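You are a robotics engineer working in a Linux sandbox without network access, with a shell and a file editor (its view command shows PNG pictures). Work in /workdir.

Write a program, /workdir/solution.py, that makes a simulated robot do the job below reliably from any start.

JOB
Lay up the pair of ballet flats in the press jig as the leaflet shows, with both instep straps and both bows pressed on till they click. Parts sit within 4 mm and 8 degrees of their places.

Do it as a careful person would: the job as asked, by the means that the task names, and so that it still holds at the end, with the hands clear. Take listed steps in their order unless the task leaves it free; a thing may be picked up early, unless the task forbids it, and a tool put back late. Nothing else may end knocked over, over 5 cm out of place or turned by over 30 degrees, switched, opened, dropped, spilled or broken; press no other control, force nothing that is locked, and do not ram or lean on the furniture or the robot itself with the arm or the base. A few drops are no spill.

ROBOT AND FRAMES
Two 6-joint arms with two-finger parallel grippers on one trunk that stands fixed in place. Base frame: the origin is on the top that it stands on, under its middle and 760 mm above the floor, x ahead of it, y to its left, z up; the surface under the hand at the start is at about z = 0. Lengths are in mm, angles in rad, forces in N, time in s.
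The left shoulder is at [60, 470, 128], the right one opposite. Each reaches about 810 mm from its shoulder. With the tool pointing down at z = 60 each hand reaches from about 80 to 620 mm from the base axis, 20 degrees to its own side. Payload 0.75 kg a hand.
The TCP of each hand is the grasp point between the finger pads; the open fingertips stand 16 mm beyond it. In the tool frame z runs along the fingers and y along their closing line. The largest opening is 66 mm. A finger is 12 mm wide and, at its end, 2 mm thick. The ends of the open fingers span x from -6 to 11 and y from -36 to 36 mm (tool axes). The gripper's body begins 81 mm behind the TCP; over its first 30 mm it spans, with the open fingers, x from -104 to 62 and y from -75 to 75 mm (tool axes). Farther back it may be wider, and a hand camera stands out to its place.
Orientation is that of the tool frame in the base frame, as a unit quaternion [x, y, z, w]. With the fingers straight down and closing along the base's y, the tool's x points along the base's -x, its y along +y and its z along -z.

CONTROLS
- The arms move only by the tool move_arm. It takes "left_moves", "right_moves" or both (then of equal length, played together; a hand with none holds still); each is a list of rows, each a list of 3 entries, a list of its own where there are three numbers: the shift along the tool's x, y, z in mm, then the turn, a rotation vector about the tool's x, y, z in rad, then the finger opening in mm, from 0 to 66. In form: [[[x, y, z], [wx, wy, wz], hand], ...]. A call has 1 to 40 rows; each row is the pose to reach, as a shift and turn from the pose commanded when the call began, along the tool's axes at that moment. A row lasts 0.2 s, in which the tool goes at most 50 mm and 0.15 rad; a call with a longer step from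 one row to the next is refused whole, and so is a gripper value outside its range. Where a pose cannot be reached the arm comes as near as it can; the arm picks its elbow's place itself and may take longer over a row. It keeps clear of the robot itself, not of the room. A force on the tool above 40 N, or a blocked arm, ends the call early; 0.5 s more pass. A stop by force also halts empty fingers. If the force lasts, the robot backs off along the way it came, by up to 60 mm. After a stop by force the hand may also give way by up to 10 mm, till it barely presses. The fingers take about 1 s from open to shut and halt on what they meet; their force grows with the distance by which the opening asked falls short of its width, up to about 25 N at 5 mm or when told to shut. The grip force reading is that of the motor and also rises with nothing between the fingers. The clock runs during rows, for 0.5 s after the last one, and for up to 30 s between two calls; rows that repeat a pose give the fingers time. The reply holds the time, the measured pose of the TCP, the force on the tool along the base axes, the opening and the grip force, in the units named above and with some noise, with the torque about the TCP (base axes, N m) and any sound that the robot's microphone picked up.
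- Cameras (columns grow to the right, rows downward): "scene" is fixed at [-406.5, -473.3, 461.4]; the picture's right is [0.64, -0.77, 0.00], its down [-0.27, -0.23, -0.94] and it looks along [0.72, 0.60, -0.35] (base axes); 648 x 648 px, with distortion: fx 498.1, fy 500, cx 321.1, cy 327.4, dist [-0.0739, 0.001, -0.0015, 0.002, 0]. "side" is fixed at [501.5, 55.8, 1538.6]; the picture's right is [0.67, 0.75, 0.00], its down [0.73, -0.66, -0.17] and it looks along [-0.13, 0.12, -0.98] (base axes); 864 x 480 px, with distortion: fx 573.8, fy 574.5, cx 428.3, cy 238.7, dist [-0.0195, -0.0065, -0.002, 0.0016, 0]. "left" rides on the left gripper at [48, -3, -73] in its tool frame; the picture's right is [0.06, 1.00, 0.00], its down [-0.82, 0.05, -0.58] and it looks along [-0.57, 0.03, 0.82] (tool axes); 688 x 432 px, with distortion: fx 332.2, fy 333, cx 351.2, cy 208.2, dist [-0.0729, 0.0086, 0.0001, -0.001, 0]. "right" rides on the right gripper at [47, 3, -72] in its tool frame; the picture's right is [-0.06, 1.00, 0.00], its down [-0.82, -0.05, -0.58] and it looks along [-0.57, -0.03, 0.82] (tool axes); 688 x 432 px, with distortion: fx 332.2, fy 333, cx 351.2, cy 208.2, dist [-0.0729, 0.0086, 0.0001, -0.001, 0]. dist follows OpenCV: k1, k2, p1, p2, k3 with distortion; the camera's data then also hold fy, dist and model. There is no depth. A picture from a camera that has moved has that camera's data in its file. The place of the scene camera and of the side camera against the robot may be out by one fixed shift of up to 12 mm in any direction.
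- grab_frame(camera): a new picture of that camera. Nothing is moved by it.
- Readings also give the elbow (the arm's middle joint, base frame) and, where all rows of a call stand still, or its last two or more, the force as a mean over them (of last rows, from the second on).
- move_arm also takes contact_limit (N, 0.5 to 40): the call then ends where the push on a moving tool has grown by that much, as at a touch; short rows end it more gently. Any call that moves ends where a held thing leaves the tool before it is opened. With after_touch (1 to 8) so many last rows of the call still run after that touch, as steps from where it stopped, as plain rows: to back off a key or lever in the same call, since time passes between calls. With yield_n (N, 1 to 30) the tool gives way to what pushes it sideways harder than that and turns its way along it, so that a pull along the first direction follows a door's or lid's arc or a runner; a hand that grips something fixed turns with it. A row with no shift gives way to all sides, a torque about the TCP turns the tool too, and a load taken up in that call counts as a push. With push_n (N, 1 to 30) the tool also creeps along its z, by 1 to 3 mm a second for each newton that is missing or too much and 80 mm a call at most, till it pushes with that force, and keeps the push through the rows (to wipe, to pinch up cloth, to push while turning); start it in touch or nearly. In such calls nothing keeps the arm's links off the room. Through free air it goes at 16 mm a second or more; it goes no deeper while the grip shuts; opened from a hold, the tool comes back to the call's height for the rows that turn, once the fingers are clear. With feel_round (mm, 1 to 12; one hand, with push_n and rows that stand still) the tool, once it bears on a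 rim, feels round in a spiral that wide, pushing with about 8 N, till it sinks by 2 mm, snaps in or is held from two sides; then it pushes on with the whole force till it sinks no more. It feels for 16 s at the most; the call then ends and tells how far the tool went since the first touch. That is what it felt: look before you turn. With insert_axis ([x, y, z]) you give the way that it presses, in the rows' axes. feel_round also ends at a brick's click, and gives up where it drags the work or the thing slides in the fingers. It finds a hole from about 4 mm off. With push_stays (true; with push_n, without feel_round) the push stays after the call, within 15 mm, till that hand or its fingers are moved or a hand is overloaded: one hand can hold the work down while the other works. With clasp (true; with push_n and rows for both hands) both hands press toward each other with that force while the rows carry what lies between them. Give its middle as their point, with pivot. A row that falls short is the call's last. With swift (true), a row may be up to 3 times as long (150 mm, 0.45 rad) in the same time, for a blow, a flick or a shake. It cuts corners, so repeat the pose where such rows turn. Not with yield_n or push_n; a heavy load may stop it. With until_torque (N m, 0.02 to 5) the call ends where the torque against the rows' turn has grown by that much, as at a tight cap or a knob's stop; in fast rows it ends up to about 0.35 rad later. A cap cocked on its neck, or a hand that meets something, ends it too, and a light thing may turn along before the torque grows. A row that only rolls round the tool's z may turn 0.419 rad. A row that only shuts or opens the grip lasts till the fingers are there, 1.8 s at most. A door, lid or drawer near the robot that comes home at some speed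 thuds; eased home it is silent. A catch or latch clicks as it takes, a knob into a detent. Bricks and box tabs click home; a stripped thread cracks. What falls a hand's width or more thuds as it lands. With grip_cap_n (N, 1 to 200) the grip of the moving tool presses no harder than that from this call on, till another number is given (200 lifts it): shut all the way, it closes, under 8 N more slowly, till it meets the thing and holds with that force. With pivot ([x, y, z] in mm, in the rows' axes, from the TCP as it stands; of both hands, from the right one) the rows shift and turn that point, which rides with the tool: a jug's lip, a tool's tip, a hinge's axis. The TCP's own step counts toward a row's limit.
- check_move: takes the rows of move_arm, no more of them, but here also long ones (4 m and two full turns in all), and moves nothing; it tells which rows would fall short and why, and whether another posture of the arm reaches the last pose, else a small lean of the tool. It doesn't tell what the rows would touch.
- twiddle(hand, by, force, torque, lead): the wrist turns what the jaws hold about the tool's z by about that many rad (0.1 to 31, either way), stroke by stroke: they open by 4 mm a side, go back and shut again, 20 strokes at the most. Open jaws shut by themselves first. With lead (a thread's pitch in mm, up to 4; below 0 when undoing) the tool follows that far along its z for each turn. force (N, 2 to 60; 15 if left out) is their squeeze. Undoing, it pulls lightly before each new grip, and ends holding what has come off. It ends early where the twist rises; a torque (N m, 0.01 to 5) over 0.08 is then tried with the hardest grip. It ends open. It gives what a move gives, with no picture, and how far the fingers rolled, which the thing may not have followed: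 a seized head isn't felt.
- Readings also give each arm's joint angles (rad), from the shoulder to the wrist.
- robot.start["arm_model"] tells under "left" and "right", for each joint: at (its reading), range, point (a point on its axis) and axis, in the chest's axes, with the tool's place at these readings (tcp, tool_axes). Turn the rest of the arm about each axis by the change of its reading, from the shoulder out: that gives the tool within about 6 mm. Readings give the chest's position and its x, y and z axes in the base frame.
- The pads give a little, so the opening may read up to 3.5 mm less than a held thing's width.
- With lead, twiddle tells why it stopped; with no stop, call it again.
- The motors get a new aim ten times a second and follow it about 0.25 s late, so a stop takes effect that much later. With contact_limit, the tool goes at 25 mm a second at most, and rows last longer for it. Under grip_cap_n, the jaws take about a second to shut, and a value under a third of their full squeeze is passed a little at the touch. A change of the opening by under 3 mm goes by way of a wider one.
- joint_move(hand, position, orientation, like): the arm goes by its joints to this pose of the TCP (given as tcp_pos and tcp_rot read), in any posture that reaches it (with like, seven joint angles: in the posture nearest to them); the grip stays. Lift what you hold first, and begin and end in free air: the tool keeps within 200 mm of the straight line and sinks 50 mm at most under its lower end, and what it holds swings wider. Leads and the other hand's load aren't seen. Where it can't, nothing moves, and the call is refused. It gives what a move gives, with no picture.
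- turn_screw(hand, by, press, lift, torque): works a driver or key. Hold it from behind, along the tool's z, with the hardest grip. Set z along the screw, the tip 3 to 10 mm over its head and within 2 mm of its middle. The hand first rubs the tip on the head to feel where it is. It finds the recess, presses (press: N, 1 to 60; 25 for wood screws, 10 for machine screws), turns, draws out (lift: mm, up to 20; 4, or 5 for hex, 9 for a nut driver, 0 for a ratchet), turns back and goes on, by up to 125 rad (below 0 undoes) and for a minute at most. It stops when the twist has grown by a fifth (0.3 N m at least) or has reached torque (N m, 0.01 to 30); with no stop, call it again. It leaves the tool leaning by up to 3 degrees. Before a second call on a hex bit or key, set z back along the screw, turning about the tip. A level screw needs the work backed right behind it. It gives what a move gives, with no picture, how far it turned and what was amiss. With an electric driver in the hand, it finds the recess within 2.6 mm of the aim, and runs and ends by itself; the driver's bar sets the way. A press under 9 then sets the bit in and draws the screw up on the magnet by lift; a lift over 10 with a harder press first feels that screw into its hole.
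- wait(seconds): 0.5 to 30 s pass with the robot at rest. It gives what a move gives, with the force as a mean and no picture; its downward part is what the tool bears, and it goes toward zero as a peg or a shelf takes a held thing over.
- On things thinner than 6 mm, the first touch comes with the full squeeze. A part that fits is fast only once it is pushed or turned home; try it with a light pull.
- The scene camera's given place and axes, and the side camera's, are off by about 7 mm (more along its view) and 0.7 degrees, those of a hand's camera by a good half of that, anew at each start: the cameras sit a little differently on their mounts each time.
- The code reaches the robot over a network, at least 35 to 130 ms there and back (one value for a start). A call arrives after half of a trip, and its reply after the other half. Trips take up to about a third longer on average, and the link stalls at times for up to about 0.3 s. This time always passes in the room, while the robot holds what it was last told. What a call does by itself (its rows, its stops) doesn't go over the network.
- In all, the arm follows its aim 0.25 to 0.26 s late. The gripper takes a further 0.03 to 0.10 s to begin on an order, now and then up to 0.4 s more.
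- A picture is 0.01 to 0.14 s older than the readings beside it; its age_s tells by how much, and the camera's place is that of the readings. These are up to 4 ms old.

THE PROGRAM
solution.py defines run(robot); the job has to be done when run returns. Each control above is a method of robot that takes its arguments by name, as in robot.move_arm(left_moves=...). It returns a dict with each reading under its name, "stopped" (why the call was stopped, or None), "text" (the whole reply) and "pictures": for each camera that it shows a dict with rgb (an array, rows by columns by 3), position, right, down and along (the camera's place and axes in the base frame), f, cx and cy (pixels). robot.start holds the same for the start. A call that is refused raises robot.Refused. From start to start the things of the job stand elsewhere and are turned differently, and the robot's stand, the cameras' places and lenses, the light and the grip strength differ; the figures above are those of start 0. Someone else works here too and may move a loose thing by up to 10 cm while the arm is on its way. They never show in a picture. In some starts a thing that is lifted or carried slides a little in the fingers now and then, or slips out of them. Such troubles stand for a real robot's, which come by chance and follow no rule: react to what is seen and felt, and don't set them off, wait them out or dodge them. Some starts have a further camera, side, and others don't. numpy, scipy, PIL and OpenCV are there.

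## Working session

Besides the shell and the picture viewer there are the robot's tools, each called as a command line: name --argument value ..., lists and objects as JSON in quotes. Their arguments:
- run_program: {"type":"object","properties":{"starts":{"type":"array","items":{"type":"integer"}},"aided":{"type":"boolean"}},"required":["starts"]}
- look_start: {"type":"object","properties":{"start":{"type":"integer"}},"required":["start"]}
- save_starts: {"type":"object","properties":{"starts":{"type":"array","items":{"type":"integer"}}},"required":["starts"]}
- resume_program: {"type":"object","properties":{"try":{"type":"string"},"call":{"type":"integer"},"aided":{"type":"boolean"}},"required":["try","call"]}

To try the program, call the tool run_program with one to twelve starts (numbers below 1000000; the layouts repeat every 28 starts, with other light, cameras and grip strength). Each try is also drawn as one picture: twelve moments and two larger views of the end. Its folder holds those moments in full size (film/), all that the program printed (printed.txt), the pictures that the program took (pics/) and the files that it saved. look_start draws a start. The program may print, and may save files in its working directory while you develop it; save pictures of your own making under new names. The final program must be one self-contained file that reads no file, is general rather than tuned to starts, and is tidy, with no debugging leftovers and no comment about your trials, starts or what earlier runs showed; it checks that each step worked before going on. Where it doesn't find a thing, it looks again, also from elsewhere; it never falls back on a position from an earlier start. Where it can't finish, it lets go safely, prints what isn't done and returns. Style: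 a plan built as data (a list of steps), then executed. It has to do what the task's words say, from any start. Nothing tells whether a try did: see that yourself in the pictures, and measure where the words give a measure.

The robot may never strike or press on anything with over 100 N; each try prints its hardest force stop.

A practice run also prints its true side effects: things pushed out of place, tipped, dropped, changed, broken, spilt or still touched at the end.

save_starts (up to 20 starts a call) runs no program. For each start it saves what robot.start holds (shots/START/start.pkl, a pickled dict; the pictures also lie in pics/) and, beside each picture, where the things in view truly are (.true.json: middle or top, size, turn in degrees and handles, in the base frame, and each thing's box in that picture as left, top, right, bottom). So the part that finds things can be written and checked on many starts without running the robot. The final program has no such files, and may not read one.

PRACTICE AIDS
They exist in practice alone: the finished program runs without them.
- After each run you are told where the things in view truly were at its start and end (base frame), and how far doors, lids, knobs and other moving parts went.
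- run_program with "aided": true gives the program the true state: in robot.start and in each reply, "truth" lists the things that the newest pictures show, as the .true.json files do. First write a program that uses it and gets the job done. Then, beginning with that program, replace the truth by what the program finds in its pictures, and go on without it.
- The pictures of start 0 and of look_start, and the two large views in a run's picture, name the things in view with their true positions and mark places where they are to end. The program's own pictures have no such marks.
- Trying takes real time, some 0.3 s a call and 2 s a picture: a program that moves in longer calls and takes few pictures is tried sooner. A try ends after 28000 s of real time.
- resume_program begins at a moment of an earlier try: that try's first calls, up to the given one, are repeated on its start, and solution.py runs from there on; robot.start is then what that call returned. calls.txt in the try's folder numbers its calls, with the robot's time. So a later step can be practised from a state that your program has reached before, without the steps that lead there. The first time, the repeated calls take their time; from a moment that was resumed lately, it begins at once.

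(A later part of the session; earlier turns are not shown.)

```bash
cd /workdir; cat src/c_parts.py src/d_kinematics.py src/e_picture.py
```

```text
# ---------------------------------------------------------------- the things of the job
# Each in its own frame: x towards the toe, y to the left, z up from its underside; handed ones for the left foot.

LAST = [(94.9, -7.5), (93.5, 2.5), (85.0, 14.1), (70.6, 23.2), (55.4, 28.6), (38.1, 31.2), (19.8, 29.8), (-5.1, 25.3),
        (-40.0, 22.7), (-69.9, 22.1), (-86.4, 17.4), (-95.7, 0.0), (-86.4, -17.4), (-69.9, -21.9), (-40.0, -20.4),
        (-14.9, -19.9), (5.2, -23.4), (25.2, -29.1), (46.0, -32.3), (63.5, -29.7), (79.2, -24.6), (90.9, -16.0)]
UPPER_BULGE = [(94.6, -7.4, 21.2), (92.6, 2.1, 22.1), (83.8, 12.7, 23.5), (69.5, 21.0, 24.8), (54.7, 25.9, 25.9),
               (38.0, 28.9, 26.2), (20.1, 27.5, 25.2), (-4.9, 23.3, 24.1), (-39.9, 21.4, 24.5), (-69.8, 21.6, 26.7),
               (-86.4, 17.4, 28.2), (-95.6, 0.0, 28.5), (-86.4, -17.3, 28.0), (-69.9, -21.5, 26.0), (-40.0, -20.2, 23.3),
               (-14.9, -20.1, 22.3), (5.2, -23.6, 22.6), (25.2, -28.9, 23.1), (46.1, -31.8, 23.0), (63.4, -29.4, 22.6),
               (79.2, -24.5, 21.8), (90.9, -16.0, 21.1)]
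TOPLINE = [(38.5, -1.0, 28.4), (37.7, 3.9, 28.4), (34.1, 9.9, 28.0), (27.8, 14.7, 27.3), (20.2, 17.6, 27.0),
           (10.0, 19.5, 27.4), (-4.0, 20.0, 28.6), (-20.0, 19.4, 30.4), (-45.0, 19.1, 33.9), (-70.9, 19.1, 39.5),
           (-86.6, 15.7, 43.0), (-95.1, 0.0, 44.1), (-86.3, -15.4, 43.3), (-70.9, -19.4, 39.7), (-45.0, -18.4, 34.3),
           (-25.0, -17.4, 31.3), (-7.9, -17.8, 29.9), (6.0, -18.9, 29.1), (18.0, -19.1, 28.5), (27.7, -16.6, 28.4),
           (34.1, -12.0, 28.4), (37.8, -5.9, 28.3)]
LEAFLET_LEAN = 0.53
LEAFLET_SHOES = [(-128, 48), (-108, 78), (-118, 68), (-94, 37), (-74, 68), (-84, 57), (85, 73), (116, 73), (44, 160), (69, 152)]
INSOLE_ON_TRAY = np.array([-5.0, -37.0])
NEST = np.array([-3.4, 52.0])
PLATE_TOP, RIM_TOP, PAD_TOP, SOLE_FLOOR, TRAY_TOP, PEDESTAL_TOP = 10.1, 15.0, 17.6, 6.6, 5.1, 15.0


def jig_meshes():
    meshes = [slab(rounded(226.9, 197.9, 1, -1.5, steps=2), 0, PLATE_TOP, "plate", 0.8)]
    for y in (NEST[1], -NEST[1]):
        inner = d_shape(51.8, 47.8, 4.1, NEST[0] - 70, y)
        rim = [ring(grown(inner, by), z) for by, z in ((4.3, PLATE_TOP), (4.3, RIM_TOP), (1.6, RIM_TOP), (0, PLATE_TOP))]
        meshes += [slab(rounded(124.6, 55.7, 1.5, 25.7, y, 2), PLATE_TOP, PAD_TOP, "rubber", 0.8),
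                   loft(rim, "rubber", caps=(False, False))]
    return meshes


def sole_meshes():
    last = smooth(LAST)
    cup = [ring(grown(last, by), z) for by, z in ((3.2, 0), (3.67, 2), (3.67, 12.4), (1.2, 12.4), (1.2, SOLE_FLOOR))]
    pockets = [circle(3.5, -79), circle(3.5, -61), rounded(55.8, 13.5, 1, -18.9, -0.3, 2), rounded(43.9, 36, 3.8, 41.1, -0.4)]
    return [loft(cup, "sole")] + [patch(outline, SOLE_FLOOR, "pocket") for outline in pockets]


def upper_meshes():
    foot, bulge, top = smooth(ring(grown(np.array(LAST), -0.35), 0)), smooth(UPPER_BULGE), smooth(TOPLINE)
    skin = [(1 - s) ** 2 * foot + 2 * s * (1 - s) * bulge + s * s * top for s in np.linspace(0, 1, 5)]
    piping = [ring(grown(top[:, :2], np.cos(a)), top[:, 2] + np.sin(a)) for a in (np.arange(6) * 0.4 - 0.5) * np.pi]
    return [loft(skin, "pink", caps=(False, False), back="lining"), loft(piping, "piping", caps=(False, False)),
            slab(circle(5.3, 50.9, -2.2), 28.4, 31.4, "gold")] + [
        slab(rounded(13.5, 7, 0.5, -12, y, 2), 15.4, 18.3, "gold") for y in (26.5, -23.1)]


def strap_meshes():
    a = np.linspace(0, np.pi, 15)
    outer = np.vstack([[27.4, 0], np.c_[27.4 * np.cos(a), 10.4 + 19 * np.sin(a)], [-27.4, 0]])
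    inner = outer + 2.5 * unit(np.gradient(outer, axis=0))[:, ::-1] * [-1, 1]
    band = [np.array([[5.9, *i], [5.9, *o], [-5.9, *o], [-5.9, *i]]) for o, i in zip(outer, inner)]
    return [loft(band, "pink")]


def bow_meshes():
    sections = []
    for y, x, low, high in ((5.65, 3.46, 0.0, 8.3), (15.65, 8.24, 0.0, 9.25), (18.13, 5.31, 0.9, 7.1)):
        corners = ((x, high - 1.5), (x, low + 1), (x - 1, low), (1 - x, low), (-x, low + 1), (-x, high - 1.5),
                   (1.5 - x, high), (x - 1.5, high))
        sections.append(np.array([(a, y, z) for a, z in corners]))
    wing = loft(sections, "ribbon")
    knot = [ring(circle(size) * [5.0, 6.2], z) for size, z in ((0.7, 0), (1, 1.9), (1, 7.5), (0.7, 9.4))]
    return [wing, mirrored(wing), loft(knot, "gold")]


def on_leaflet(points):
    """Points of the sheet, given to the right of its middle and up from its foot, in the easel's frame."""
    right, up = np.asarray(points, float).T
    return np.c_[up * np.sin(LEAFLET_LEAN), -right, up * np.cos(LEAFLET_LEAN)]


def leaflet_meshes():
    def sheet(corners, material, forward):
        return Mesh(on_leaflet(corners) - [forward, 0, 0], [(0, 1, 2), (0, 2, 3)], material)

    return [sheet([(-210, 6), (210, 6), (210, 303), (-210, 303)], "paper", 0),
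            sheet([(70.5, 18), (130.5, 18), (130.5, 86), (70.5, 86)], "print", 0.1),
            sheet([(-150, 41), (-87, 19), (-52, 73), (-115, 93)], "print", 0.1)]


BUILDERS = {
    "jig": jig_meshes,
    "leaflet": leaflet_meshes,
    "tray": lambda: [slab(rounded(189.4, 134.7, 0.5, steps=2), 0, TRAY_TOP, "wood")],
    "heel": lambda: [slab(d_shape(49.6, 45.6, 2.9), 0, 7.7, "heel", 0.4)],
    "sole": sole_meshes,
    "shank": lambda: [slab(rounded(54, 11.4, 0.5, steps=2), 0, 0.8, "steel")],
    "cushion": lambda: [slab(rounded(41.9, 33.6, 3.9, steps=4), 0, 3.4, "cushion", 0.5)],
    "insole": lambda: [slab(smooth(LAST), 0, 2.7, "insole"), patch(rounded(30.5, 24.7, 4.3, -67.4), 2.7, "window")],
    "gel": lambda: [slab(rounded(28.9, 23.1, 5, steps=4), 0, 5.7, "gel", 0.9)],
    "upper": upper_meshes,
    "strap": strap_meshes,
    "bow": bow_meshes,
}
HANDED = ("sole", "insole", "upper")
SAME_TURNED_ROUND = ("tray", "shank", "cushion", "gel", "strap", "bow")


@functools.lru_cache(None)
def meshes_of(kind, side=1):
    return BUILDERS[kind]() if side > 0 else [mirrored(mesh) for mesh in meshes_of(kind)]


@functools.lru_cache(None)
def points_of(kind, side=1):
    return np.vstack([mesh.points for mesh in meshes_of(kind, side)])


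# ---------------------------------------------------------------- the arms' geometry

HANDS = ("left", "right")
SIDE = {"left": 1, "right": -1}
UPPER_ARM = np.array([59.55, 0.0, 300.0])
FOREARM, WRIST_TO_TCP = 300.0, 199.75
JOINT_LOW = np.array([-3.0, -1.75, 0.42, -2.9, 0.3, -2.98])
JOINT_HIGH = np.array([3.0, 1.17, 3.0, 2.9, 2.17, 2.98])
TOOL_DOWN = np.diag([-1.0, 1.0, -1.0])


def shoulder(hand):
    return np.array([60.0, 470.0 * SIDE[hand], 128.0])


def linkage(hand, q):
    """The tool's pose, and a point on each joint's axis with that axis."""
    sign = -SIDE[hand]
    waist = rot_z(sign * q[0])
    upper = waist @ rot_y(q[1])
    fore = upper @ rot_y(q[2])
    rolled = fore @ rot_z(sign * q[3])
    bent = rolled @ rot_y(q[4])
    base = shoulder(hand)
    elbow = base + upper @ UPPER_ARM
    wrist = elbow + fore[:, 2] * FOREARM
    axes = np.array([sign * waist[:, 2], waist[:, 1], waist[:, 1], sign * fore[:, 2], rolled[:, 1], sign * bent[:, 2]])
    tool = pose(wrist + bent[:, 2] * WRIST_TO_TCP, bent @ rot_z(sign * q[5]))
    return tool, np.array([base, base, elbow, wrist, wrist, wrist]), axes


def forward(hand, q):
    return linkage(hand, q)[0]


def jacobian(hand, q):
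    """The tool's step, in its own frame, for a turn of each joint."""
    tool, points, axes = linkage(hand, q)
    R = tool[:3, :3]
    return np.vstack([(np.cross(axes, tool[:3, 3] - points) @ R).T, (axes @ R).T])


def inverse(hand, T):
    """The joint angles, elbow up, for a pose of the tool; None where it lies too far."""
    sign = -SIDE[hand]
    wrist = T[:3, 3] - T[:3, 2] * WRIST_TO_TCP - shoulder(hand)
    bearing, out = np.arctan2(wrist[1], wrist[0]), np.hypot(wrist[0], wrist[1])
    length, crank = np.linalg.norm(UPPER_ARM), np.arctan2(UPPER_ARM[0], UPPER_ARM[2])
    cosine = (wrist @ wrist - length ** 2 - FOREARM ** 2) / (2 * length * FOREARM)
    if abs(cosine) > 1:
        return None
    bend = np.arccos(cosine)
    lift = np.arctan2(out, wrist[2]) - np.arctan2(FOREARM * np.sin(bend), length + FOREARM * cosine) - crank
    M = (rot_z(bearing) @ rot_y(lift + bend + crank)).T @ T[:3, :3]
    return np.array([sign * bearing, lift, bend + crank, sign * np.arctan2(M[1, 2], M[0, 2]),
                     np.arccos(np.clip(M[2, 2], -1, 1)), sign * np.arctan2(M[2, 1], -M[2, 0])])


def joint_room(q):
    """The least angle by which the joints stay inside their ranges."""
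    return -1.0 if q is None else min((q - JOINT_LOW).min(), (JOINT_HIGH - q).min())


# ---------------------------------------------------------------- pictures and their edges

# The outline of the finger on the tool's +y side as its camera sees it, with the gripper shut, and what it hides.
FINGER_OUTLINE = np.array([(-25.9, 6.65, -50), (-2.04, -0.13, 15.23), (7.99, 0.17, 16.18), (16.46, 22.22, -29)])
FINGER_COVER = (np.vstack([(-29.6, 7.7, -60), FINGER_OUTLINE[1:], (-26, 60, -50)]),
                np.array([(24.7, 5, -45.3), (24.7, 120, -45.3), (-26, 120, -56), (-26, 6, -56)]))


def finger_points(points, opening):
    points = points + [0, opening / 2, 0]
    return points, points * [1, -1, 1]


def given_pose(data):
    axes = Rotation.from_matrix(np.array([data["right"], data["down"], data["along"]]).T)
    return pose(data["position"], axes.as_matrix())


class Picture:
    """A hand camera's picture, balanced so that the bench is a plain grey."""

    def __init__(self, data, cast=None):
        self.matrix = np.array([[data["f"], 0, data["cx"]], [0, data.get("fy", data["f"]), data["cy"]], [0, 0, 1]])
        self.dist = np.array(data.get("dist", np.zeros(5)), float)
        self.focal = data["f"]
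        self.given_pose = given_pose(data)
        self.size = np.array(data["rgb"].shape[1::-1])
        self.bench = self.bench_colour(data["rgb"])
        cast = self.bench if cast is None else cast
        self.rgb = np.asarray(data["rgb"], np.float32) * np.float32(cast.mean() / cast)
        self.clear = np.ones(self.rgb.shape[:2], np.uint8)

    @staticmethod
    def bench_colour(rgb):
        pixels = rgb[:rgb.shape[0] * 2 // 3:4, ::4].reshape(-1, 3).astype(float)
        plain = (np.abs(tint(pixels)) < 0.22).all(1) & (pixels.min(1) > 70) & (pixels.max(1) < 250)
        return np.median(pixels[plain], 0) if plain.sum() > 50 else np.full(3, 150.0)

    def hide_fingers(self, mount, opening):
        for corners in FINGER_COVER:
            border = np.linspace(corners, np.roll(corners, -1, 0), 12, axis=1).reshape(-1, 3)
            for points in finger_points(border, opening):
                cv2.fillPoly(self.clear, [self.pixels(carry(inv(mount), points)).round().astype(np.int32)], 0)
        self.clear = cv2.erode(self.clear, np.ones((7, 7)), borderValue=0)

    def pixels(self, points):
        """Where points, given in the camera's frame, show."""
        depth = np.maximum(points[..., 2], 1e-3)
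        x, y = np.clip(points[..., 0] / depth, -1.6, 1.6), np.clip(points[..., 1] / depth, -1.6, 1.6)
        k1, k2, p1, p2, k3 = self.dist.tolist()
        (fx, _, cx), (_, fy, cy), _ = self.matrix.tolist()
        r2 = x * x + y * y
        radial = 1 + r2 * (k1 + r2 * (k2 + r2 * k3)) + 2 * (p1 * y + p2 * x)
        return np.stack([(x * radial + p2 * r2) * fx + cx, (y * radial + p1 * r2) * fy + cy], -1)

    def rays(self, pixels):
        xy = cv2.undistortPoints(np.asarray(pixels, float).reshape(-1, 1, 2), self.matrix, self.dist)[:, 0]
        return np.c_[xy, np.ones(len(xy))]

    def sample(self, layer, points, method=cv2.INTER_NEAREST):
        """The values of a layer of the picture at these points; 0 outside of it."""
        shape = points.shape[:-1]
        if not points.size:
            return np.zeros(shape + layer.shape[2:], layer.dtype)
        uv = self.pixels(points).astype(np.float32).reshape(shape[0], -1, 2)
        return cv2.remap(layer, uv, None, method).reshape(shape + layer.shape[2:])

    def shows(self, points):
        return self.sample(self.clear, points) > 0

    def colours(self, points):
        return self.sample(self.rgb, points, cv2.INTER_LINEAR)

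    def layer(self, material):
        """From 0 to 1: how much each pixel looks like the material."""
        number, rgb = MATERIAL_NUMBER[material], cv2.blur(self.rgb, (2, 2))
        levels = np.linspace(-1.5, 1.5, 301)
        table = np.float32(likeness(np.stack(np.meshgrid(levels, levels), -1), number, 0.45))
        alike = cv2.remap(table, (tint(rgb) + 1.5) * 100, None, cv2.INTER_NEAREST)
        brightness, slack = MATERIALS[material][3:]
        off = (np.log((rgb[..., 0] + rgb[..., 1] + rgb[..., 2] + 24) / float(self.bench.sum() + 24)) - brightness) / slack
        return np.minimum(1.6 * alike * np.exp(-0.125 * (off * off) ** 2), 1) * self.clear


def tint(rgb):
    """Red and blue against green, as logarithms: nearly the same in light and shade."""
    return np.log((rgb[..., ::2] + 8) / (rgb[..., 1:2] + 8))


def likeness(tints, materials, slack=1.0):
    """From 0 to 1: how well tints fit the materials with these numbers."""
    centre, spread = MATERIAL_TABLE[materials, :2], slack * MATERIAL_TABLE[materials, 2:3]
    hue = unit(centre)
    off = tints - centre
    along = (off * hue).sum(-1, keepdims=True)
    looser = spread + 0.3 * slack * np.linalg.norm(centre, axis=-1, keepdims=True)
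    return np.exp(-0.5 * ((((off - along * hue) / spread) ** 2).sum(-1) + ((along / looser) ** 2)[..., 0]))


def cast_rays(pieces, rays):
    """The depth and the material that each ray meets first among meshes, each given with its points in view."""
    depth, material = np.full(len(rays), np.inf), np.full(len(rays), MATERIAL_NUMBER["bench"])
    for mesh, points in pieces:
        xy = points[:, :2] / np.maximum(points[:, 2:], 1e-3)
        near = np.flatnonzero(((rays[:, :2] >= xy.min(0)) & (rays[:, :2] <= xy.max(0))).all(1))
        if not len(near):
            continue
        a, b, c = points[mesh.faces].transpose(1, 0, 2)
        sides = np.stack([np.cross(a, b), np.cross(b, c), np.cross(c, a)])
        volume = (sides[0] * c).sum(1)
        shares = np.float32(rays[near]) @ np.float32(sides * np.sign(volume)[:, None]).transpose(0, 2, 1)
        ray, face = np.nonzero(shares.min(0) > 0)
        reach = np.abs(volume[face]) / shares[:, ray, face].sum(0)
        order = np.argsort(-reach)
        order = order[reach[order] < depth[near[ray[order]]]]
        depth[near[ray[order]]] = reach[order]
        material[near[ray[order]]] = np.where(volume[face[order]] < 0, MATERIAL_NUMBER[mesh.material], MATERIAL_NUMBER[mesh.back])
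    return depth, material


def pieces_of(meshes, T):
    return [(mesh, carry(T, mesh.points)) for mesh in meshes]


class Marks:
    """Points on a thing's outlines, in its own frame, with the materials inside and outside of each."""

    def __init__(self, points, tangents, inner, outer):
        self.points, self.tangents, self.inner, self.outer = points, tangents, inner, outer

    @classmethod
    def in_sight(cls, picture, meshes, T, others, most=260):
        """The marks of meshes at the pose T in the camera's frame that neither they nor the other pieces hide."""
        own, rows = pieces_of(meshes, T), []
        for mesh, points in own:
            a, b, c = points[mesh.faces].transpose(1, 0, 2)
            facing = ((np.cross(a, b) * c).sum(1) < 0)[mesh.edge_faces]
            outline = (facing[:, 0] != facing[:, 1]) | (mesh.edge_faces[:, 0] == mesh.edge_faces[:, 1])
            edges = outline & (points[mesh.edges][..., 2] > 10).all(1)
            rows.append(points[np.c_[mesh.edges, mesh.edge_third][edges]])
        start, end, third = np.vstack(rows).transpose(1, 0, 2)
        lengths = np.linalg.norm(end / end[:, 2:] - start / start[:, 2:], axis=1) * picture.focal
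        total = np.r_[0, np.cumsum(np.minimum(lengths, 600))]
        stations = np.arange(1.0, total[-1], np.clip(total[-1] / most, 2.5, 8))
        k = np.searchsorted(total, stations, side="right") - 1
        points = start[k] + ((stations - total[k]) / np.diff(total)[k])[:, None] * (end - start)[k]
        shown = picture.shows(points)
        points, k = points[shown], k[shown]
        tangents = unit(end - start)[k]
        tangents *= np.where((np.cross(points, tangents) * third[k]).sum(1) > 0, -1, 1)[:, None]
        rays, normals = rays_and_normals(points, tangents)
        depth, material = cast_rays(own + others, np.vstack([rays + normals * k / picture.focal for k in (-0.05, -1.5, 1.5)]))
        depth, material = depth.reshape(3, -1), material.reshape(3, -1)
        keep = (depth[0] > points[:, 2] - 2.0) & (material[1] != material[2])
        keep &= np.isin(material[1], [MATERIAL_NUMBER[mesh.material] for mesh in meshes])
        keep &= (material[2] != MATERIAL_NUMBER["lining"]) | (material[1] == MATERIAL_NUMBER["piping"])
        return cls(carry(inv(T), points[keep]), tangents[keep] @ T[:3, :3], material[1, keep], material[2, keep])

    @classmethod
    def of_fingers(cls, opening):
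        shares = (np.linspace(0.1, 0.97, 30), np.linspace(0.15, 0.85, 8), np.linspace(0.03, 0.75, 24))
        sides = np.diff(FINGER_OUTLINE, axis=0)
        points = np.vstack([corner + share[:, None] * side for corner, side, share in zip(FINGER_OUTLINE, sides, shares)])
        tangents = np.repeat(unit(sides), [len(share) for share in shares], axis=0)
        count = 2 * len(points)
        return cls(np.vstack(finger_points(points, opening)), np.vstack([-tangents, tangents * [1, -1, 1]]),
                   np.full(count, MATERIAL_NUMBER["finger"]), np.full(count, MATERIAL_NUMBER["bench"]))

    def slopes(self, picture, T):
        """By how many pixels each mark moves outwards for a step of the thing in its own frame."""
        points = carry(T, self.points)
        _, normals = rays_and_normals(points, self.tangents @ T[:3, :3].T)
        pull = np.c_[normals[:, :2], -(normals * points).sum(1) / points[:, 2]] * picture.focal / points[:, 2:] @ T[:3, :3]
        return np.c_[pull, np.cross(self.points, pull)]

    def strengths(self, picture, T, reach):
        """How much each pixel across the marks looks like their edge, and where exactly such an edge would lie."""
        rays, normals = rays_and_normals(carry(T, self.points), self.tangents @ T[:3, :3].T)
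        along = np.c_[-normals[:, 1], normals[:, 0], normals[:, 2]] / picture.focal
        line = rays[:, None] + normals[:, None] * np.arange(-reach - 3, reach + 4)[None, :, None] / picture.focal
        profile = sum(picture.colours(line + along[:, None] * k) for k in (-1.2, 0, 1.2)) / 3
        slope = (profile[:, 2:] - profile[:, :-2]) / 2
        size, tints = np.linalg.norm(slope, axis=2), tint(profile)
        fit = (0.15 + likeness(tints[:, 1:-5], self.inner[:, None])) * (0.4 + likeness(tints[:, 5:-1], self.outer[:, None])) / 1.61
        brighter = (MATERIAL_TABLE[self.outer, 3] - MATERIAL_TABLE[self.inner, 3])[:, None]
        fit *= np.where((np.abs(brighter) > 0.33) & (slope[:, 2:-2].sum(2) * brighter < 0), 0.15, 1.0)
        low, middle, high = size[:, 1:-3], size[:, 2:-2], size[:, 3:-1]
        fit *= (middle >= low) & (middle > high) & (middle > 2.5) & picture.shows(line[:, 3:-3])
        offsets = np.arange(-reach, reach + 1) + 0.5 * (low - high) / np.minimum(low - 2 * middle + high, -1e-6)
        return np.minimum(fit * middle / (middle + 12) / 0.35, 1.5), offsets

    def edges(self, picture, T, reach):
        """For each mark how many pixels outwards its likeliest edge lies, and a weight from 0 to 1."""
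        strength, offsets = self.strengths(picture, T, reach)
        best = (strength * np.exp(-0.5 * (np.arange(-reach, reach + 1) / (0.8 * reach)) ** 2)).argmax(1)
        index = np.arange(len(best))
        weight = np.minimum(strength[index, best], 1)
        return np.where(weight > 0, offsets[index, best], 0), weight


def rays_and_normals(points, tangents):
    return points / points[:, 2:], np.c_[unit(np.cross(points, tangents)[:, :2]), np.zeros(len(points))]


def settle_on_edges(slopes, offsets, weights, prior, before, softness):
    """The step that lays marks on their edges, given the step already taken from a prior; and the marks' weights."""
    step = np.zeros(6)
    for _ in range(4):
        robust = weights / (1 + ((offsets - slopes @ step) / softness) ** 2) ** 2
        step = np.linalg.solve(slopes.T @ (slopes * robust[:, None]) + prior, slopes.T @ (robust * offsets) - prior @ before)
        softness = max(0.8 * softness, 1.0)
    return step, robust


def fit_mount(views, mount):
    """Where the camera truly sits in the tool's frame, from pictures of the fingers at several openings."""
    T, first = inv(mount), mount
    prior = np.diag(np.repeat([5.0, 0.012], 3) ** -2.0) * 0.2
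    for reach in (40, 25, 12, 6, 3, 3):
        parts = [(marks.slopes(picture, T), *marks.edges(picture, T, reach)) for picture, marks in views]
        slopes, offsets, weights = (np.concatenate(part) for part in zip(*parts))
        step, robust = settle_on_edges(slopes, offsets, weights, prior, pose_step(first @ T), reach)
        T = T @ step_pose(step)
    return inv(T), np.mean(robust > 0.2)


class Fit:
    """A thing's pose in a picture, found by its edges near an expected pose that has the given covariance."""

    def __init__(self, picture, meshes, expected, covariance, others, dice):
        self.pose, self.quality, self.count = expected, 0.0, 0
        prior = np.linalg.inv(covariance)
        marks = Marks.in_sight(picture, meshes, expected, others)
        if len(marks.points) < 12:
            return
        slopes = marks.slopes(picture, expected)
        doubt = np.sqrt(np.percentile(((slopes @ covariance) * slopes).sum(1), 90))
        if doubt > 1.0:
            self.pose = expected @ step_pose(self.search(picture, marks, slopes, covariance, doubt, dice))
        for reach, anew in ((4, doubt > 1.0), (3, doubt > 4.0), (2, False)):
            if anew:
                marks = Marks.in_sight(picture, meshes, self.pose, others)
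                if len(marks.points) < 12:
                    return
            slopes, (offsets, weights) = marks.slopes(picture, self.pose), marks.edges(picture, self.pose, reach)
            step, robust = settle_on_edges(slopes, offsets, weights, prior, pose_step(inv(expected) @ self.pose), 0.6 * reach)
            self.pose = self.pose @ step_pose(step)
        left = offsets - slopes @ step
        self.marks, self.count = marks, len(left)
        self.quality = np.mean(np.minimum(weights / 0.4, 1) * np.exp(-0.5 * (left / 0.9) ** 2))
        self.information = slopes.T @ (slopes * robust[:, None])
        self.pull = slopes.T @ (robust * left)

    def search(self, picture, marks, slopes, covariance, doubt, dice):
        """The best of many steps, drawn ever closer round the best ones so far."""
        reach = int(min(3 * doubt + 3, 60))
        strength = np.float32(marks.strengths(picture, self.pose, reach)[0])
        every = max(len(slopes) // 120, 1)
        strength, scaled = strength[::every], slopes[::every] @ np.linalg.cholesky(covariance)
        rows, best, blur = np.arange(len(scaled)), np.zeros((1, 6)), max(doubt / 3, 1.0)
        for turn in range(4 + int(np.log2(blur) * 2)):
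            layer = gaussian_filter1d(maximum_filter1d(strength, 2 * int(blur / 2) + 1, axis=1), blur, axis=1, mode="constant")
            layer /= np.percentile(layer.max(1), 75) + 1e-6
            shape = np.linalg.inv(np.eye(6) + (turn > 0) * scaled.T @ scaled / len(scaled) / blur ** 2 / 2)
            tries = best[dice.integers(len(best), size=900)] + dice.normal(size=(900, 6)) @ np.linalg.cholesky(shape).T
            tries[:len(best)] = best
            place = np.clip(np.rint(tries @ scaled.T).astype(int) + reach, 0, 2 * reach)
            score = layer[rows, place].mean(1) - 0.004 * (tries ** 2).sum(1)
            best, blur = tries[np.argsort(-score)[:max(40 >> turn, 6)]], max(0.65 * blur, 0.8)
        return np.linalg.cholesky(covariance) @ best[0]
```

```bash
cd /workdir; cat src/f_world.py src/g_sight.py src/h_finding.py
```

```text
# ---------------------------------------------------------------- what is known of the arms and the things

def spread(across, up, tilt, turn):
    return np.array([across, across, up, tilt, tilt, turn])


# An arm's errors: its joints' zeros, its stand, its flange, and a part that wanders with the posture.
ARM_SPREAD = np.r_[0.04, 0.015, 0.015, 0.045, 0.04, 0.05, spread(6, 6, 0.006, 0.006), spread(0.6, 0.6, 0.004, 0.004),
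                   spread(0.4, 0.4, 0.002, 0.002)]
ARM_SLOT = {hand: slice(24 * k, 24 * k + 24) for k, hand in enumerate(HANDS)}


class Thing:
    """A rigid thing with its pose: in the base frame, or in the tool's frame of the hand that holds it."""

    def __init__(self, kind, side, T):
        self.kind, self.side, self.pose = kind, side, T
        self.holder, self.finder, self.covered, self.quality = None, None, False, 0.0

    @property
    def meshes(self):
        return meshes_of(self.kind, self.side)

    @property
    def points(self):
        return points_of(self.kind, self.side)


class World:
    """One Kalman filter over the errors of both arms and the poses of all things."""

    def __init__(self):
        self.errors = {hand: np.zeros(24) for hand in HANDS}
        self.mounts, self.postures, self.things = {}, {}, []
        self.covariance = np.diag(np.tile(ARM_SPREAD, 2) ** 2)

    @contextlib.contextmanager
    def supposing(self):
        """What is added or taken in within this block is undone after it."""
        things, covariance = list(self.things), self.covariance.copy()
        errors, poses = {hand: self.errors[hand].copy() for hand in HANDS}, [thing.pose for thing in things]
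        postures = dict(self.postures)
        yield
        self.things, self.covariance, self.errors, self.postures = things, covariance, errors, postures
        for thing, T in zip(things, poses):
            thing.pose = T

    def start_anew(self, hand):
        """Forgets the things that only this arm knows, and keeps its errors as a good guess only."""
        for thing in [thing for thing in self.things if thing.finder == hand]:
            self.forget(thing)
        slot = ARM_SLOT[hand]
        self.covariance[slot, slot] = 2 * self.covariance[slot, slot] + 0.01 * np.diag(ARM_SPREAD ** 2)

    def stand_and_flange(self, hand):
        errors, at = self.errors[hand], pose(shoulder(hand))
        return at @ step_pose(errors[6:12]) @ inv(at), step_pose(errors[12:18] + errors[18:])

    def tool(self, hand, q):
        """Where the tool truly is at these joint readings."""
        stand, flange = self.stand_and_flange(hand)
        return stand @ forward(hand, q + self.errors[hand][:6]) @ flange

    def joints(self, hand, T):
        """The joint readings at which the tool truly is at T; None where there are none."""
        stand, flange = self.stand_and_flange(hand)
        q = inverse(hand, inv(stand) @ T @ inv(flange))
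        return None if q is None else q - self.errors[hand][:6]

    def slot(self, thing):
        first = 48 + 6 * self.things.index(thing)
        return slice(first, first + 6)

    def add(self, hand, q, thing, doubt):
        """Adds a thing that this hand's camera has shown, so that its place in plan is as unsure as the hand's."""
        self.things.append(thing)
        self.covariance = np.pad(self.covariance, (0, 6))
        slopes = adjoint(inv(thing.pose) @ self.tool(hand, q)) @ self.tool_slopes(hand, q)
        slopes[2:5] = 0
        self.change_frame(thing, thing.pose, slopes, None)
        self.loosen(thing, doubt)

    def forget(self, thing):
        slot = self.slot(thing)
        self.covariance = np.delete(np.delete(self.covariance, slot, 0), slot, 1)
        self.things.remove(thing)

    def loosen(self, thing, doubt):
        self.covariance[self.slot(thing), self.slot(thing)] += np.diag(doubt ** 2)

    def wander(self, hand, q):
        """In a new posture, part of what the last pictures told about the tool's place no longer holds."""
        keep, self.postures[hand] = np.exp(-1.5 * np.linalg.norm(q - self.postures.get(hand, q))), q
        slot = slice(ARM_SLOT[hand].stop - 6, ARM_SLOT[hand].stop)
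        self.errors[hand][18:] *= keep
        self.covariance[slot] *= keep
        self.covariance[:, slot] *= keep
        self.covariance[slot, slot] += np.diag(ARM_SPREAD[18:] ** 2 * (1 - keep ** 2))

    def tool_slopes(self, hand, q):
        slopes = np.zeros((6, len(self.covariance)))
        slopes[:, ARM_SLOT[hand]] = np.hstack([jacobian(hand, q + self.errors[hand][:6]),
                                               adjoint(inv(self.tool(hand, q)) @ pose(shoulder(hand))), np.eye(6), np.eye(6)])
        return slopes

    def in_tool(self, hand, q, thing):
        """A thing's pose in the tool's frame, and how its step there hangs on the filter's state."""
        T = thing.pose if thing.holder else inv(self.tool(hand, q)) @ thing.pose
        slopes = np.zeros((6, len(self.covariance))) if thing.holder else -adjoint(inv(T)) @ self.tool_slopes(hand, q)
        slopes[:, self.slot(thing)] += np.eye(6)
        return T, slopes

    def change_frame(self, thing, T, slopes, holder):
        change = np.eye(len(self.covariance))
        change[self.slot(thing)] = slopes
        self.covariance = change @ self.covariance @ change.T
        thing.pose, thing.holder = T, holder

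    def take(self, hand, q, thing):
        self.change_frame(thing, *self.in_tool(hand, q, thing), hand)

    def leave(self, hand, q, thing):
        slopes = adjoint(inv(thing.pose)) @ self.tool_slopes(hand, q)
        slopes[:, self.slot(thing)] += np.eye(6)
        self.change_frame(thing, self.tool(hand, q) @ thing.pose, slopes, None)

    def update(self, slopes, information, pull):
        """Takes in a measurement of slopes @ state, given as its information matrix and that times its innovation."""
        linked = self.covariance @ slopes.T
        gain = linked @ np.linalg.inv(np.eye(len(pull)) + information @ slopes @ linked)
        state = gain @ pull
        self.covariance -= gain @ information @ linked.T
        self.covariance = (self.covariance + self.covariance.T) / 2
        for hand in HANDS:
            self.errors[hand] += state[ARM_SLOT[hand]]
        for thing, step in zip(self.things, state[48:].reshape(-1, 6)):
            thing.pose = thing.pose @ step_pose(step)

    def pin(self, thing, T, doubt):
        """Takes in that a thing's pose is T."""
        slopes = np.zeros((6, len(self.covariance)))
        slopes[:, self.slot(thing)] = np.eye(6)
        self.update(slopes, np.diag(doubt ** -2.0), pose_step(inv(thing.pose) @ T) / doubt ** 2)

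    def tie(self, thing, base, place, doubt):
        """Takes in that a thing lies at this place in the frame of another, unless that is too great a surprise."""
        now = inv(base.pose) @ thing.pose
        slopes = np.zeros((6, len(self.covariance)))
        slopes[:, self.slot(thing)], slopes[:, self.slot(base)] = np.eye(6), -adjoint(inv(now))
        step = pose_step(inv(now) @ place)
        if step @ np.linalg.solve(slopes @ self.covariance @ slopes.T + np.diag(doubt ** 2), step) > 40:
            return False
        self.update(slopes, np.diag(doubt ** -2.0), step / doubt ** 2)
        return True


# ---------------------------------------------------------------- following things in a picture

class Sight:
    """One picture of a hand's camera, with the joint readings and the opening at which it was taken."""

    def __init__(self, world, hand, q, picture, opening, dice):
        self.world, self.hand, self.q, self.picture, self.dice = world, hand, q, picture, dice
        self.fits = {}
        picture.hide_fingers(world.mounts[hand], opening)

    @property
    def camera(self):
        return self.world.tool(self.hand, self.q) @ self.world.mounts[self.hand]

    @property
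    def things(self):
        return [thing for thing in self.world.things if {thing.holder, thing.finder} <= {None, self.hand}]

    def expected(self, thing):
        return inv(self.world.mounts[self.hand] if thing.holder else self.camera) @ thing.pose

    def share_shown(self, thing):
        points = probes_of("leaflet")[0][0] if thing.kind == "leaflet" else thing.points
        return self.picture.shows(carry(self.expected(thing), points)).mean()

    def size_shown(self, thing):
        return self.share_shown(thing) * np.ptp(thing.points[:, :2], axis=0).sum() / np.linalg.norm(self.expected(thing)[:3, 3])

    def cover(self, thing):
        """The pixels on which a thing should show, with a small margin."""
        mask = np.zeros_like(self.picture.clear)
        points = carry(self.expected(thing), thing.points)
        if thing.kind == "leaflet":
            points = np.linspace(points[:4], np.roll(points[:4], 1, 0), 20).reshape(-1, 3)
        points = points[points[:, 2] > 10]
        if len(points) > 2:
            cv2.fillConvexPoly(mask, cv2.convexHull(np.int32(self.picture.pixels(points).round())), 1)
        return cv2.dilate(mask, np.ones((5, 5)))

    def others(self, thing):
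        """The pieces of the other things that may lie before or behind this one."""
        def box(points):
            xy = points[:, :2] / np.maximum(points[:, 2:], 1e-3)
            return xy.min(0), xy.max(0)

        low, high = box(carry(self.expected(thing), thing.points))
        pieces = []
        for other in self.things:
            if other is not thing:
                T = self.expected(other)
                points = carry(T, other.points)
                start, end = box(points)
                if points[:, 2].max() > 10 and (start < high + 0.05).all() and (end > low - 0.05).all():
                    pieces += pieces_of(other.meshes, T)
        return pieces

    def fit(self, thing, extra=np.zeros(6)):
        """Fits a thing near its expected pose, which may be out by an extra doubt; tells how great a surprise that is."""
        self.world.wander(self.hand, self.q)
        _, slopes = self.world.in_tool(self.hand, self.q, thing)
        expected = self.expected(thing)
        narrow = slopes @ self.world.covariance @ slopes.T + self.floor(thing, expected)
        wide = narrow + np.diag(extra ** 2)
        fit = Fit(self.picture, thing.meshes, expected, wide, self.others(thing), self.dice)
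        step = pose_step(inv(expected) @ fit.pose)
        fit.surprise, fit.jump = step @ np.linalg.solve(wide, step), step @ np.linalg.solve(narrow, step)
        return fit

    @staticmethod
    def floor(thing, T):
        """The covariance that no number of marks brings down, since shapes and edges are only known so well."""
        size = np.ptp(thing.points[:, :2], axis=0)
        ray = inv(T)[:3, 3]
        distance = np.linalg.norm(ray)
        blur = 0.1 + 0.0006 * distance
        floor = np.diag(np.r_[[blur] * 3, 3 * blur / size[1], 3 * blur / size[0], 1.5 * blur / size.max()] ** 2)
        floor[:3, :3] += np.outer(ray, ray) * (2 * blur / size.mean()) ** 2
        return floor

    def take_in(self, thing, fit):
        _, slopes = self.world.in_tool(self.hand, self.q, thing)
        pull = fit.information @ pose_step(inv(self.expected(thing)) @ fit.pose) + fit.pull
        damping = np.linalg.inv(np.eye(6) + fit.information @ self.floor(thing, fit.pose))
        self.world.update(slopes, damping @ fit.information, damping @ pull)

    def follow(self, thing, *extras):
        """Looks for a thing where it is expected, then ever farther off, and takes in what is seen."""
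        extra, fit = None, self.fit(thing)
        for doubt in extras:
            if fit.quality > LOOKS[thing.kind].quality + 0.1 and fit.surprise < 12:
                break
            other = self.fit(thing, doubt)
            if other.surprise < 30 and (other.quality > fit.quality + 0.04 or fit.surprise > 12):
                extra, fit = doubt, other
        self.fits[thing] = fit
        if fit.quality < 0.75 * LOOKS[thing.kind].quality or fit.surprise > 30:
            return False
        if extra is not None and fit.jump > 12:
            self.world.loosen(thing, extra)
        self.take_in(thing, fit)
        return True

    def follow_all(self, but=(), most=5):
        """Follows the things that show largest."""
        things = [thing for thing in self.things if not thing.holder and not thing.covered and thing not in but]
        things = [thing for thing in things if thing.kind != "leaflet" and self.share_shown(thing) > 0.2]
        return [thing for thing in sorted(things, key=self.size_shown, reverse=True)[:most] if self.follow(thing)]


# ---------------------------------------------------------------- finding things in a picture

# For each kind: the material that betrays it, the height at which it is kept, the share of its edges that shows in a
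# true fit, the turns (degrees) that its colour alone cannot tell apart, and the kinds that show the same colour.
Looks = collections.namedtuple("Looks", "material height quality turns alike")
LOOKS = {
    "insole": Looks("insole", PEDESTAL_TOP, 0.78, (0, 180), ()),
    "upper": Looks("pink", 0, 0.58, (0, 180), ()),
    "sole": Looks("sole", 0, 0.70, (0, 180), ("tray",)),
    "jig": Looks("rubber", 0, 0.62, (0, 180), ()),
    "leaflet": Looks("pink", 0, 0.65, (0,), ("upper",)),
    "tray": Looks("wood", 0, 0.65, (0,), ("sole",)),
    "heel": Looks("heel", 0, 0.78, (0, 60, 120, 180, 240, 300), ("upper",)),
    "cushion": Looks("cushion", PEDESTAL_TOP, 0.78, (0, 90), ()),
    "gel": Looks("gel", PEDESTAL_TOP, 0.70, (0, 45, 90, 135), ()),
    "shank": Looks("steel", PEDESTAL_TOP, 0.78, (0,), ("jig",)),
    "strap": Looks("pink", 0, 0.72, (0,), ("upper",)),
    "bow": Looks("gold", 0, 0.60, (0, 30, 60, 90, 120, 150), ("upper", "strap")),
}
LARGE_KINDS = ("insole", "upper", "sole", "jig", "leaflet", "tray")


def on_work_area(points):
    x, y = points[..., 0], np.abs(points[..., 1])
    from_shoulder = np.hypot(x - shoulder("left")[0], y - shoulder("left")[1])
    return (x > -90) & (from_shoulder < 670) & (from_shoulder > 95) & (np.hypot(x, y) > 55)


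@functools.lru_cache(None)
def probes_of(kind):
    """Points that show the kind's material, and points round them that do not, each with the side it is seen from."""
    if kind == "leaflet":
        inside = on_leaflet([(u + du, v + dv) for u, v in LEAFLET_SHOES for du, dv in ((0, 0), (2, 3), (-2, -3))])
        outside = on_leaflet([(u, v) for u in (-160, -50, -10, 30, 60, 141, 170) for v in (25, 50, 75, 100)])
        return [(points, np.tile([-1.0, 0, 0.6], (len(points), 1))) for points in (inside, outside)]
    meshes = [mesh for mesh in meshes_of(kind) if mesh.material == LOOKS[kind].material]
    corners = np.vstack([mesh.points[mesh.faces] for mesh in meshes])
    normals = np.cross(corners[:, 1] - corners[:, 0], corners[:, 2] - corners[:, 0])
    area = np.linalg.norm(normals, axis=1) * (unit(normals)[:, 2] > -0.3)
    dice = np.random.default_rng(0)
    face = np.searchsorted(np.cumsum(area), (np.arange(60) + 0.5) / 60 * area.sum())
    inside = (dice.dirichlet(np.ones(3), 60)[..., None] * corners[face]).sum(1), unit(normals[face])
    plan = np.zeros((300, 300), np.uint8)
    for triangle in corners:
        cv2.fillConvexPoly(plan, np.int32(triangle[:, :2].round() + 150), 1)
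    margin = int(np.clip(np.sqrt(plan.sum()) / 10, 3, 7))
    plan = cv2.dilate(plan, cv2.getStructuringElement(cv2.MORPH_ELLIPSE, (2 * margin + 1,) * 2))
    border = np.vstack(cv2.findContours(plan, cv2.RETR_EXTERNAL, cv2.CHAIN_APPROX_NONE)[0])[:, 0] - 150.0
    border = border[np.linspace(0, len(border), 36, endpoint=False).astype(int)]
    points = corners.reshape(-1, 3)
    distance = np.linalg.norm(border[:, None] - points[:, :2], axis=2)
    nearby = distance < distance.min(1, keepdims=True) + 5
    outward = ring(unit(grown(border, -1) - border), 0)
    outside = np.vstack([ring(border, np.where(nearby, points[:, 2], np.inf).min(1)),
                         ring(border, np.where(nearby, points[:, 2], 0).max(1))])
    return inside, (outside, np.vstack([outward, -outward]) + [0, 0, 0.2])


def colour_scores(picture, layer, camera, kind, places, height):
    """For places (x, y, turn): how much more the kind's material shows on the thing than round it."""
    c, s, zero = np.cos(places[:, 2]), np.sin(places[:, 2]), np.zeros(len(places))
    turns = np.stack([c, -s, zero, s, c, zero, zero, zero, zero + 1], 1).reshape(-1, 3, 3)
    offsets = ring(places[:, :2], height) - camera[:3, 3]
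    to_camera = np.float32(turns.transpose(0, 2, 1) @ camera[:3, :3])
    eyes = np.float32(-(offsets[:, None] @ turns))
    means, shares = [], []
    for points, normals in probes_of(kind):
        rays = np.float32(points) - eyes
        facing = (rays * np.float32(normals)).sum(2) < 0
        value, shown = np.moveaxis(picture.sample(layer, rays @ to_camera), 2, 0) * facing
        means.append(value.sum(1) / (shown.sum(1) + 1))
        shares.append(shown.sum(1) / (facing.sum(1) + 1e-6))
    return (means[0] - means[1]) * np.minimum(np.minimum(*shares) / 0.75, 1) ** 0.7


def colour_places(sight, kind, height, within):
    """Poses at which the colours of the picture would fit a thing of this kind, each with its score."""
    picture, camera, dice, looks = sight.picture, sight.camera, sight.dice, LOOKS[kind]
    layer = picture.layer(looks.material)
    for thing in sight.things:
        if thing.kind in (kind, "leaflet") + looks.alike:
            layer[sight.cover(thing) > 0] = 0
    count, labels, boxes, _ = cv2.connectedComponentsWithStats(np.uint8(layer > 0.5))
    layer, anchors, found = np.dstack([layer, np.float32(picture.clear)]), probes_of(kind)[0][0], []
    breadth = np.ptp(anchors[:, :2], axis=0)
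    for label in 1 + np.argsort(-boxes[1:, cv2.CC_STAT_AREA])[:12]:
        if boxes[label, cv2.CC_STAT_AREA] < 8:
            break
        pixels = np.argwhere(labels == label)[:, ::-1]
        rays = picture.rays(pixels[dice.integers(len(pixels), size=600)]) @ camera[:3, :3].T
        anchor, turn = anchors[dice.integers(len(anchors), size=600)], dice.uniform(-np.pi, np.pi, 600)
        depth = (height + anchor[:, 2] - camera[2, 3]) / np.minimum(rays[:, 2], -1e-3)
        if kind != "leaflet" and len(pixels) * (np.median(depth) / picture.focal) ** 2 < 0.06 * breadth.prod():
            continue
        spot = (camera[:3, 3] + rays * depth[:, None]) @ [1, 1j, 0] - anchor @ [1, 1j, 0] * np.exp(1j * turn)
        places = np.c_[spot.real, spot.imag, turn]
        places = places[within(places)]
        if len(places) < 20:
            continue
        jitter = np.array([0.12 * breadth.min() + 1] * 2 + [0.15])
        for _ in range(4):
            scores = colour_scores(picture, layer, camera, kind, places, height)
            best = np.argsort(-scores)[:16]
            top, score = places[best], scores[best[0]]
            if score < 0.15:
                break
            places, jitter = np.vstack([top, np.repeat(top, 14, 0) + dice.normal(size=(224, 3)) * jitter]), 0.55 * jitter
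        if score > 0.35:
            found.append((score, flat(top[0, 0], top[0, 1], height, top[0, 2])))
    return found


def take_in_all(sights, thing, doubt):
    """Adds a thing and fits it in each of the sights; returns the mean quality of these fits."""
    sights[0].world.add(sights[0].hand, sights[0].q, thing, doubt)
    qualities, weights = [], []
    for sight in sights:
        fit = sight.fit(thing)
        if fit.quality > 0.4 and fit.surprise < 30:
            sight.take_in(thing, fit)
        elif not qualities:
            return 0.0
        qualities.append(fit.quality * (fit.surprise < 30))
        weights.append(fit.count)
    return np.average(qualities, weights=weights) if sum(weights) > (60 if thing.kind in LARGE_KINDS else 14) else 0.0


def best_variant(sights, first, kind, T, doubt):
    """Of the ways in which a thing could lie at T, the one that fits best in the first sight and two good others."""
    stand_in = Thing(kind, 1, T)
    others = sorted((sight for sight in sights if sight is not first and sight.share_shown(stand_in) > 0.45),
                    key=lambda sight: -sight.size_shown(stand_in))
    chosen, tries = [first] + others[:2], []
    for side in (1, -1) if kind in HANDED else (1,):
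        for turn in LOOKS[kind].turns:
            start = T @ flat(0, 0, 0, np.radians(turn))
            with first.world.supposing():
                thing = Thing(kind, side, start)
                quality = take_in_all(chosen, thing, doubt)
            tries.append((quality, side, thing.pose @ pose((0, 0, start[2, 3] - thing.pose[2, 3])), chosen))
    return max(tries, key=lambda entry: entry[0])


def discover(sights, kind, within=on_work_area, astray=False):
    """Adds the things of this kind that the sights show and the world does not know yet; returns them."""
    large, height = kind in LARGE_KINDS, 6.0 if astray else LOOKS[kind].height
    doubt = spread(8 if large else 4, 8 if astray else 0.4, 0.08 if astray else 0.004, 0.08 if large else 0.22)
    places = sorted((entry + (sight,) for sight in sights for entry in colour_places(sight, kind, height, within)),
                    key=lambda entry: -entry[0])
    tried, new = [], []
    for _, T, sight in places[:14]:
        known = [thing.pose for thing in sight.things if thing.kind == kind and not thing.holder]
        if any(gap(T, other) < (45 if large else 22) for other in known) or sum(gap(T, other) < 15 for other in tried) > 1:
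            continue
        tried.append(T)
        quality, side, T, chosen = best_variant(sights, sight, kind, T, doubt)
        if quality > LOOKS[kind].quality:
            new.append(Thing(kind, side, flat(*T[:3, 3], heading(T))))
            new[-1].quality = take_in_all(chosen, new[-1], doubt)
            if kind in ("jig", "leaflet"):
                break
    return new


def find_tray(sights, insole):
    world, T = sights[0].world, insole.pose @ flat(*-INSOLE_ON_TRAY * [1, insole.side], -PEDESTAL_TOP)
    tray = Thing("tray", 1, T)
    chosen = sorted(sights, key=lambda sight: -sight.size_shown(tray))[:3]
    if take_in_all(chosen, tray, spread(3, 0.4, 0.004, 0.02)) < LOOKS["tray"].quality:
        world.forget(tray)


def over(things, margin=0.0):
    """A test of whether points lie, in plan, within the bounds of any of these things."""
    def test(points):
        hits = np.zeros(len(points), bool)
        for thing in things:
            local = carry(inv(thing.pose), ring(points[:, :2], 0))[:, :2]
            hits |= ((local > thing.points[:, :2].min(0) - margin) & (local < thing.points[:, :2].max(0) + margin)).all(1)
        return hits
    return test


def survey_alone(sights):
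    """Works out one arm's errors from the large parts, then finds these anew with the errors known."""
    world, hand = sights[0].world, sights[0].hand

    def near(points):
        return on_work_area(points) & (np.linalg.norm(points[:, :2] - shoulder(hand)[:2], axis=1) < 760)

    for sight in sights:
        sight.follow_all()
        for kind in ("insole", "upper", "sole"):
            for thing in discover([sight], kind, near):
                thing.finder = hand
    world.start_anew(hand)
    for kind in ("insole", "upper", "sole", "jig"):
        for thing in discover(sights, kind, near):
            thing.finder = hand


def join_surveys(world):
    """Makes one thing of each that both arms have found, which ties the arms' frames together."""
    left, right = ([thing for thing in world.things if thing.finder == hand] for hand in HANDS)
    pairs = [(a, b) for a in left for b in right if (a.kind, a.side) == (b.kind, b.side) and gap(a.pose, b.pose) < 100]
    ties = 0
    for pair in sorted(pairs, key=lambda pair: LOOKS[pair[0].kind].quality - min(thing.quality for thing in pair)):
        worse, better = sorted(pair, key=lambda thing: thing.quality)
        if worse in world.things and better in world.things:
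            ties += world.tie(worse, better, np.eye(4), spread(1, 1, 0.01, 0.01))
            world.forget(worse)
    for thing in sorted(world.things, key=lambda thing: thing.quality):
        thing.finder = None
        if any(other is not thing and other.kind == thing.kind and gap(other.pose, thing.pose) < 35 for other in world.things):
            world.forget(thing)
    return ties


def take_stock(sights):
    world = sights[0].world
    for hand in HANDS:
        survey_alone([sight for sight in sights if sight.hand == hand])
    world.ties = join_surveys(world)
    for kind in ("insole", "upper", "sole"):
        discover(sights, kind)
    for insole in [thing for thing in world.things if thing.kind == "insole"]:
        find_tray(sights, insole)
    discover(sights, "leaflet")
    for sight in sights:
        sight.follow_all()
    trays = [thing for thing in world.things if thing.kind == "tray"]
    for kind in ("heel", "strap", "bow", "cushion", "gel", "shank"):
        discover(sights, kind, over(trays) if LOOKS[kind].height else on_work_area)
```

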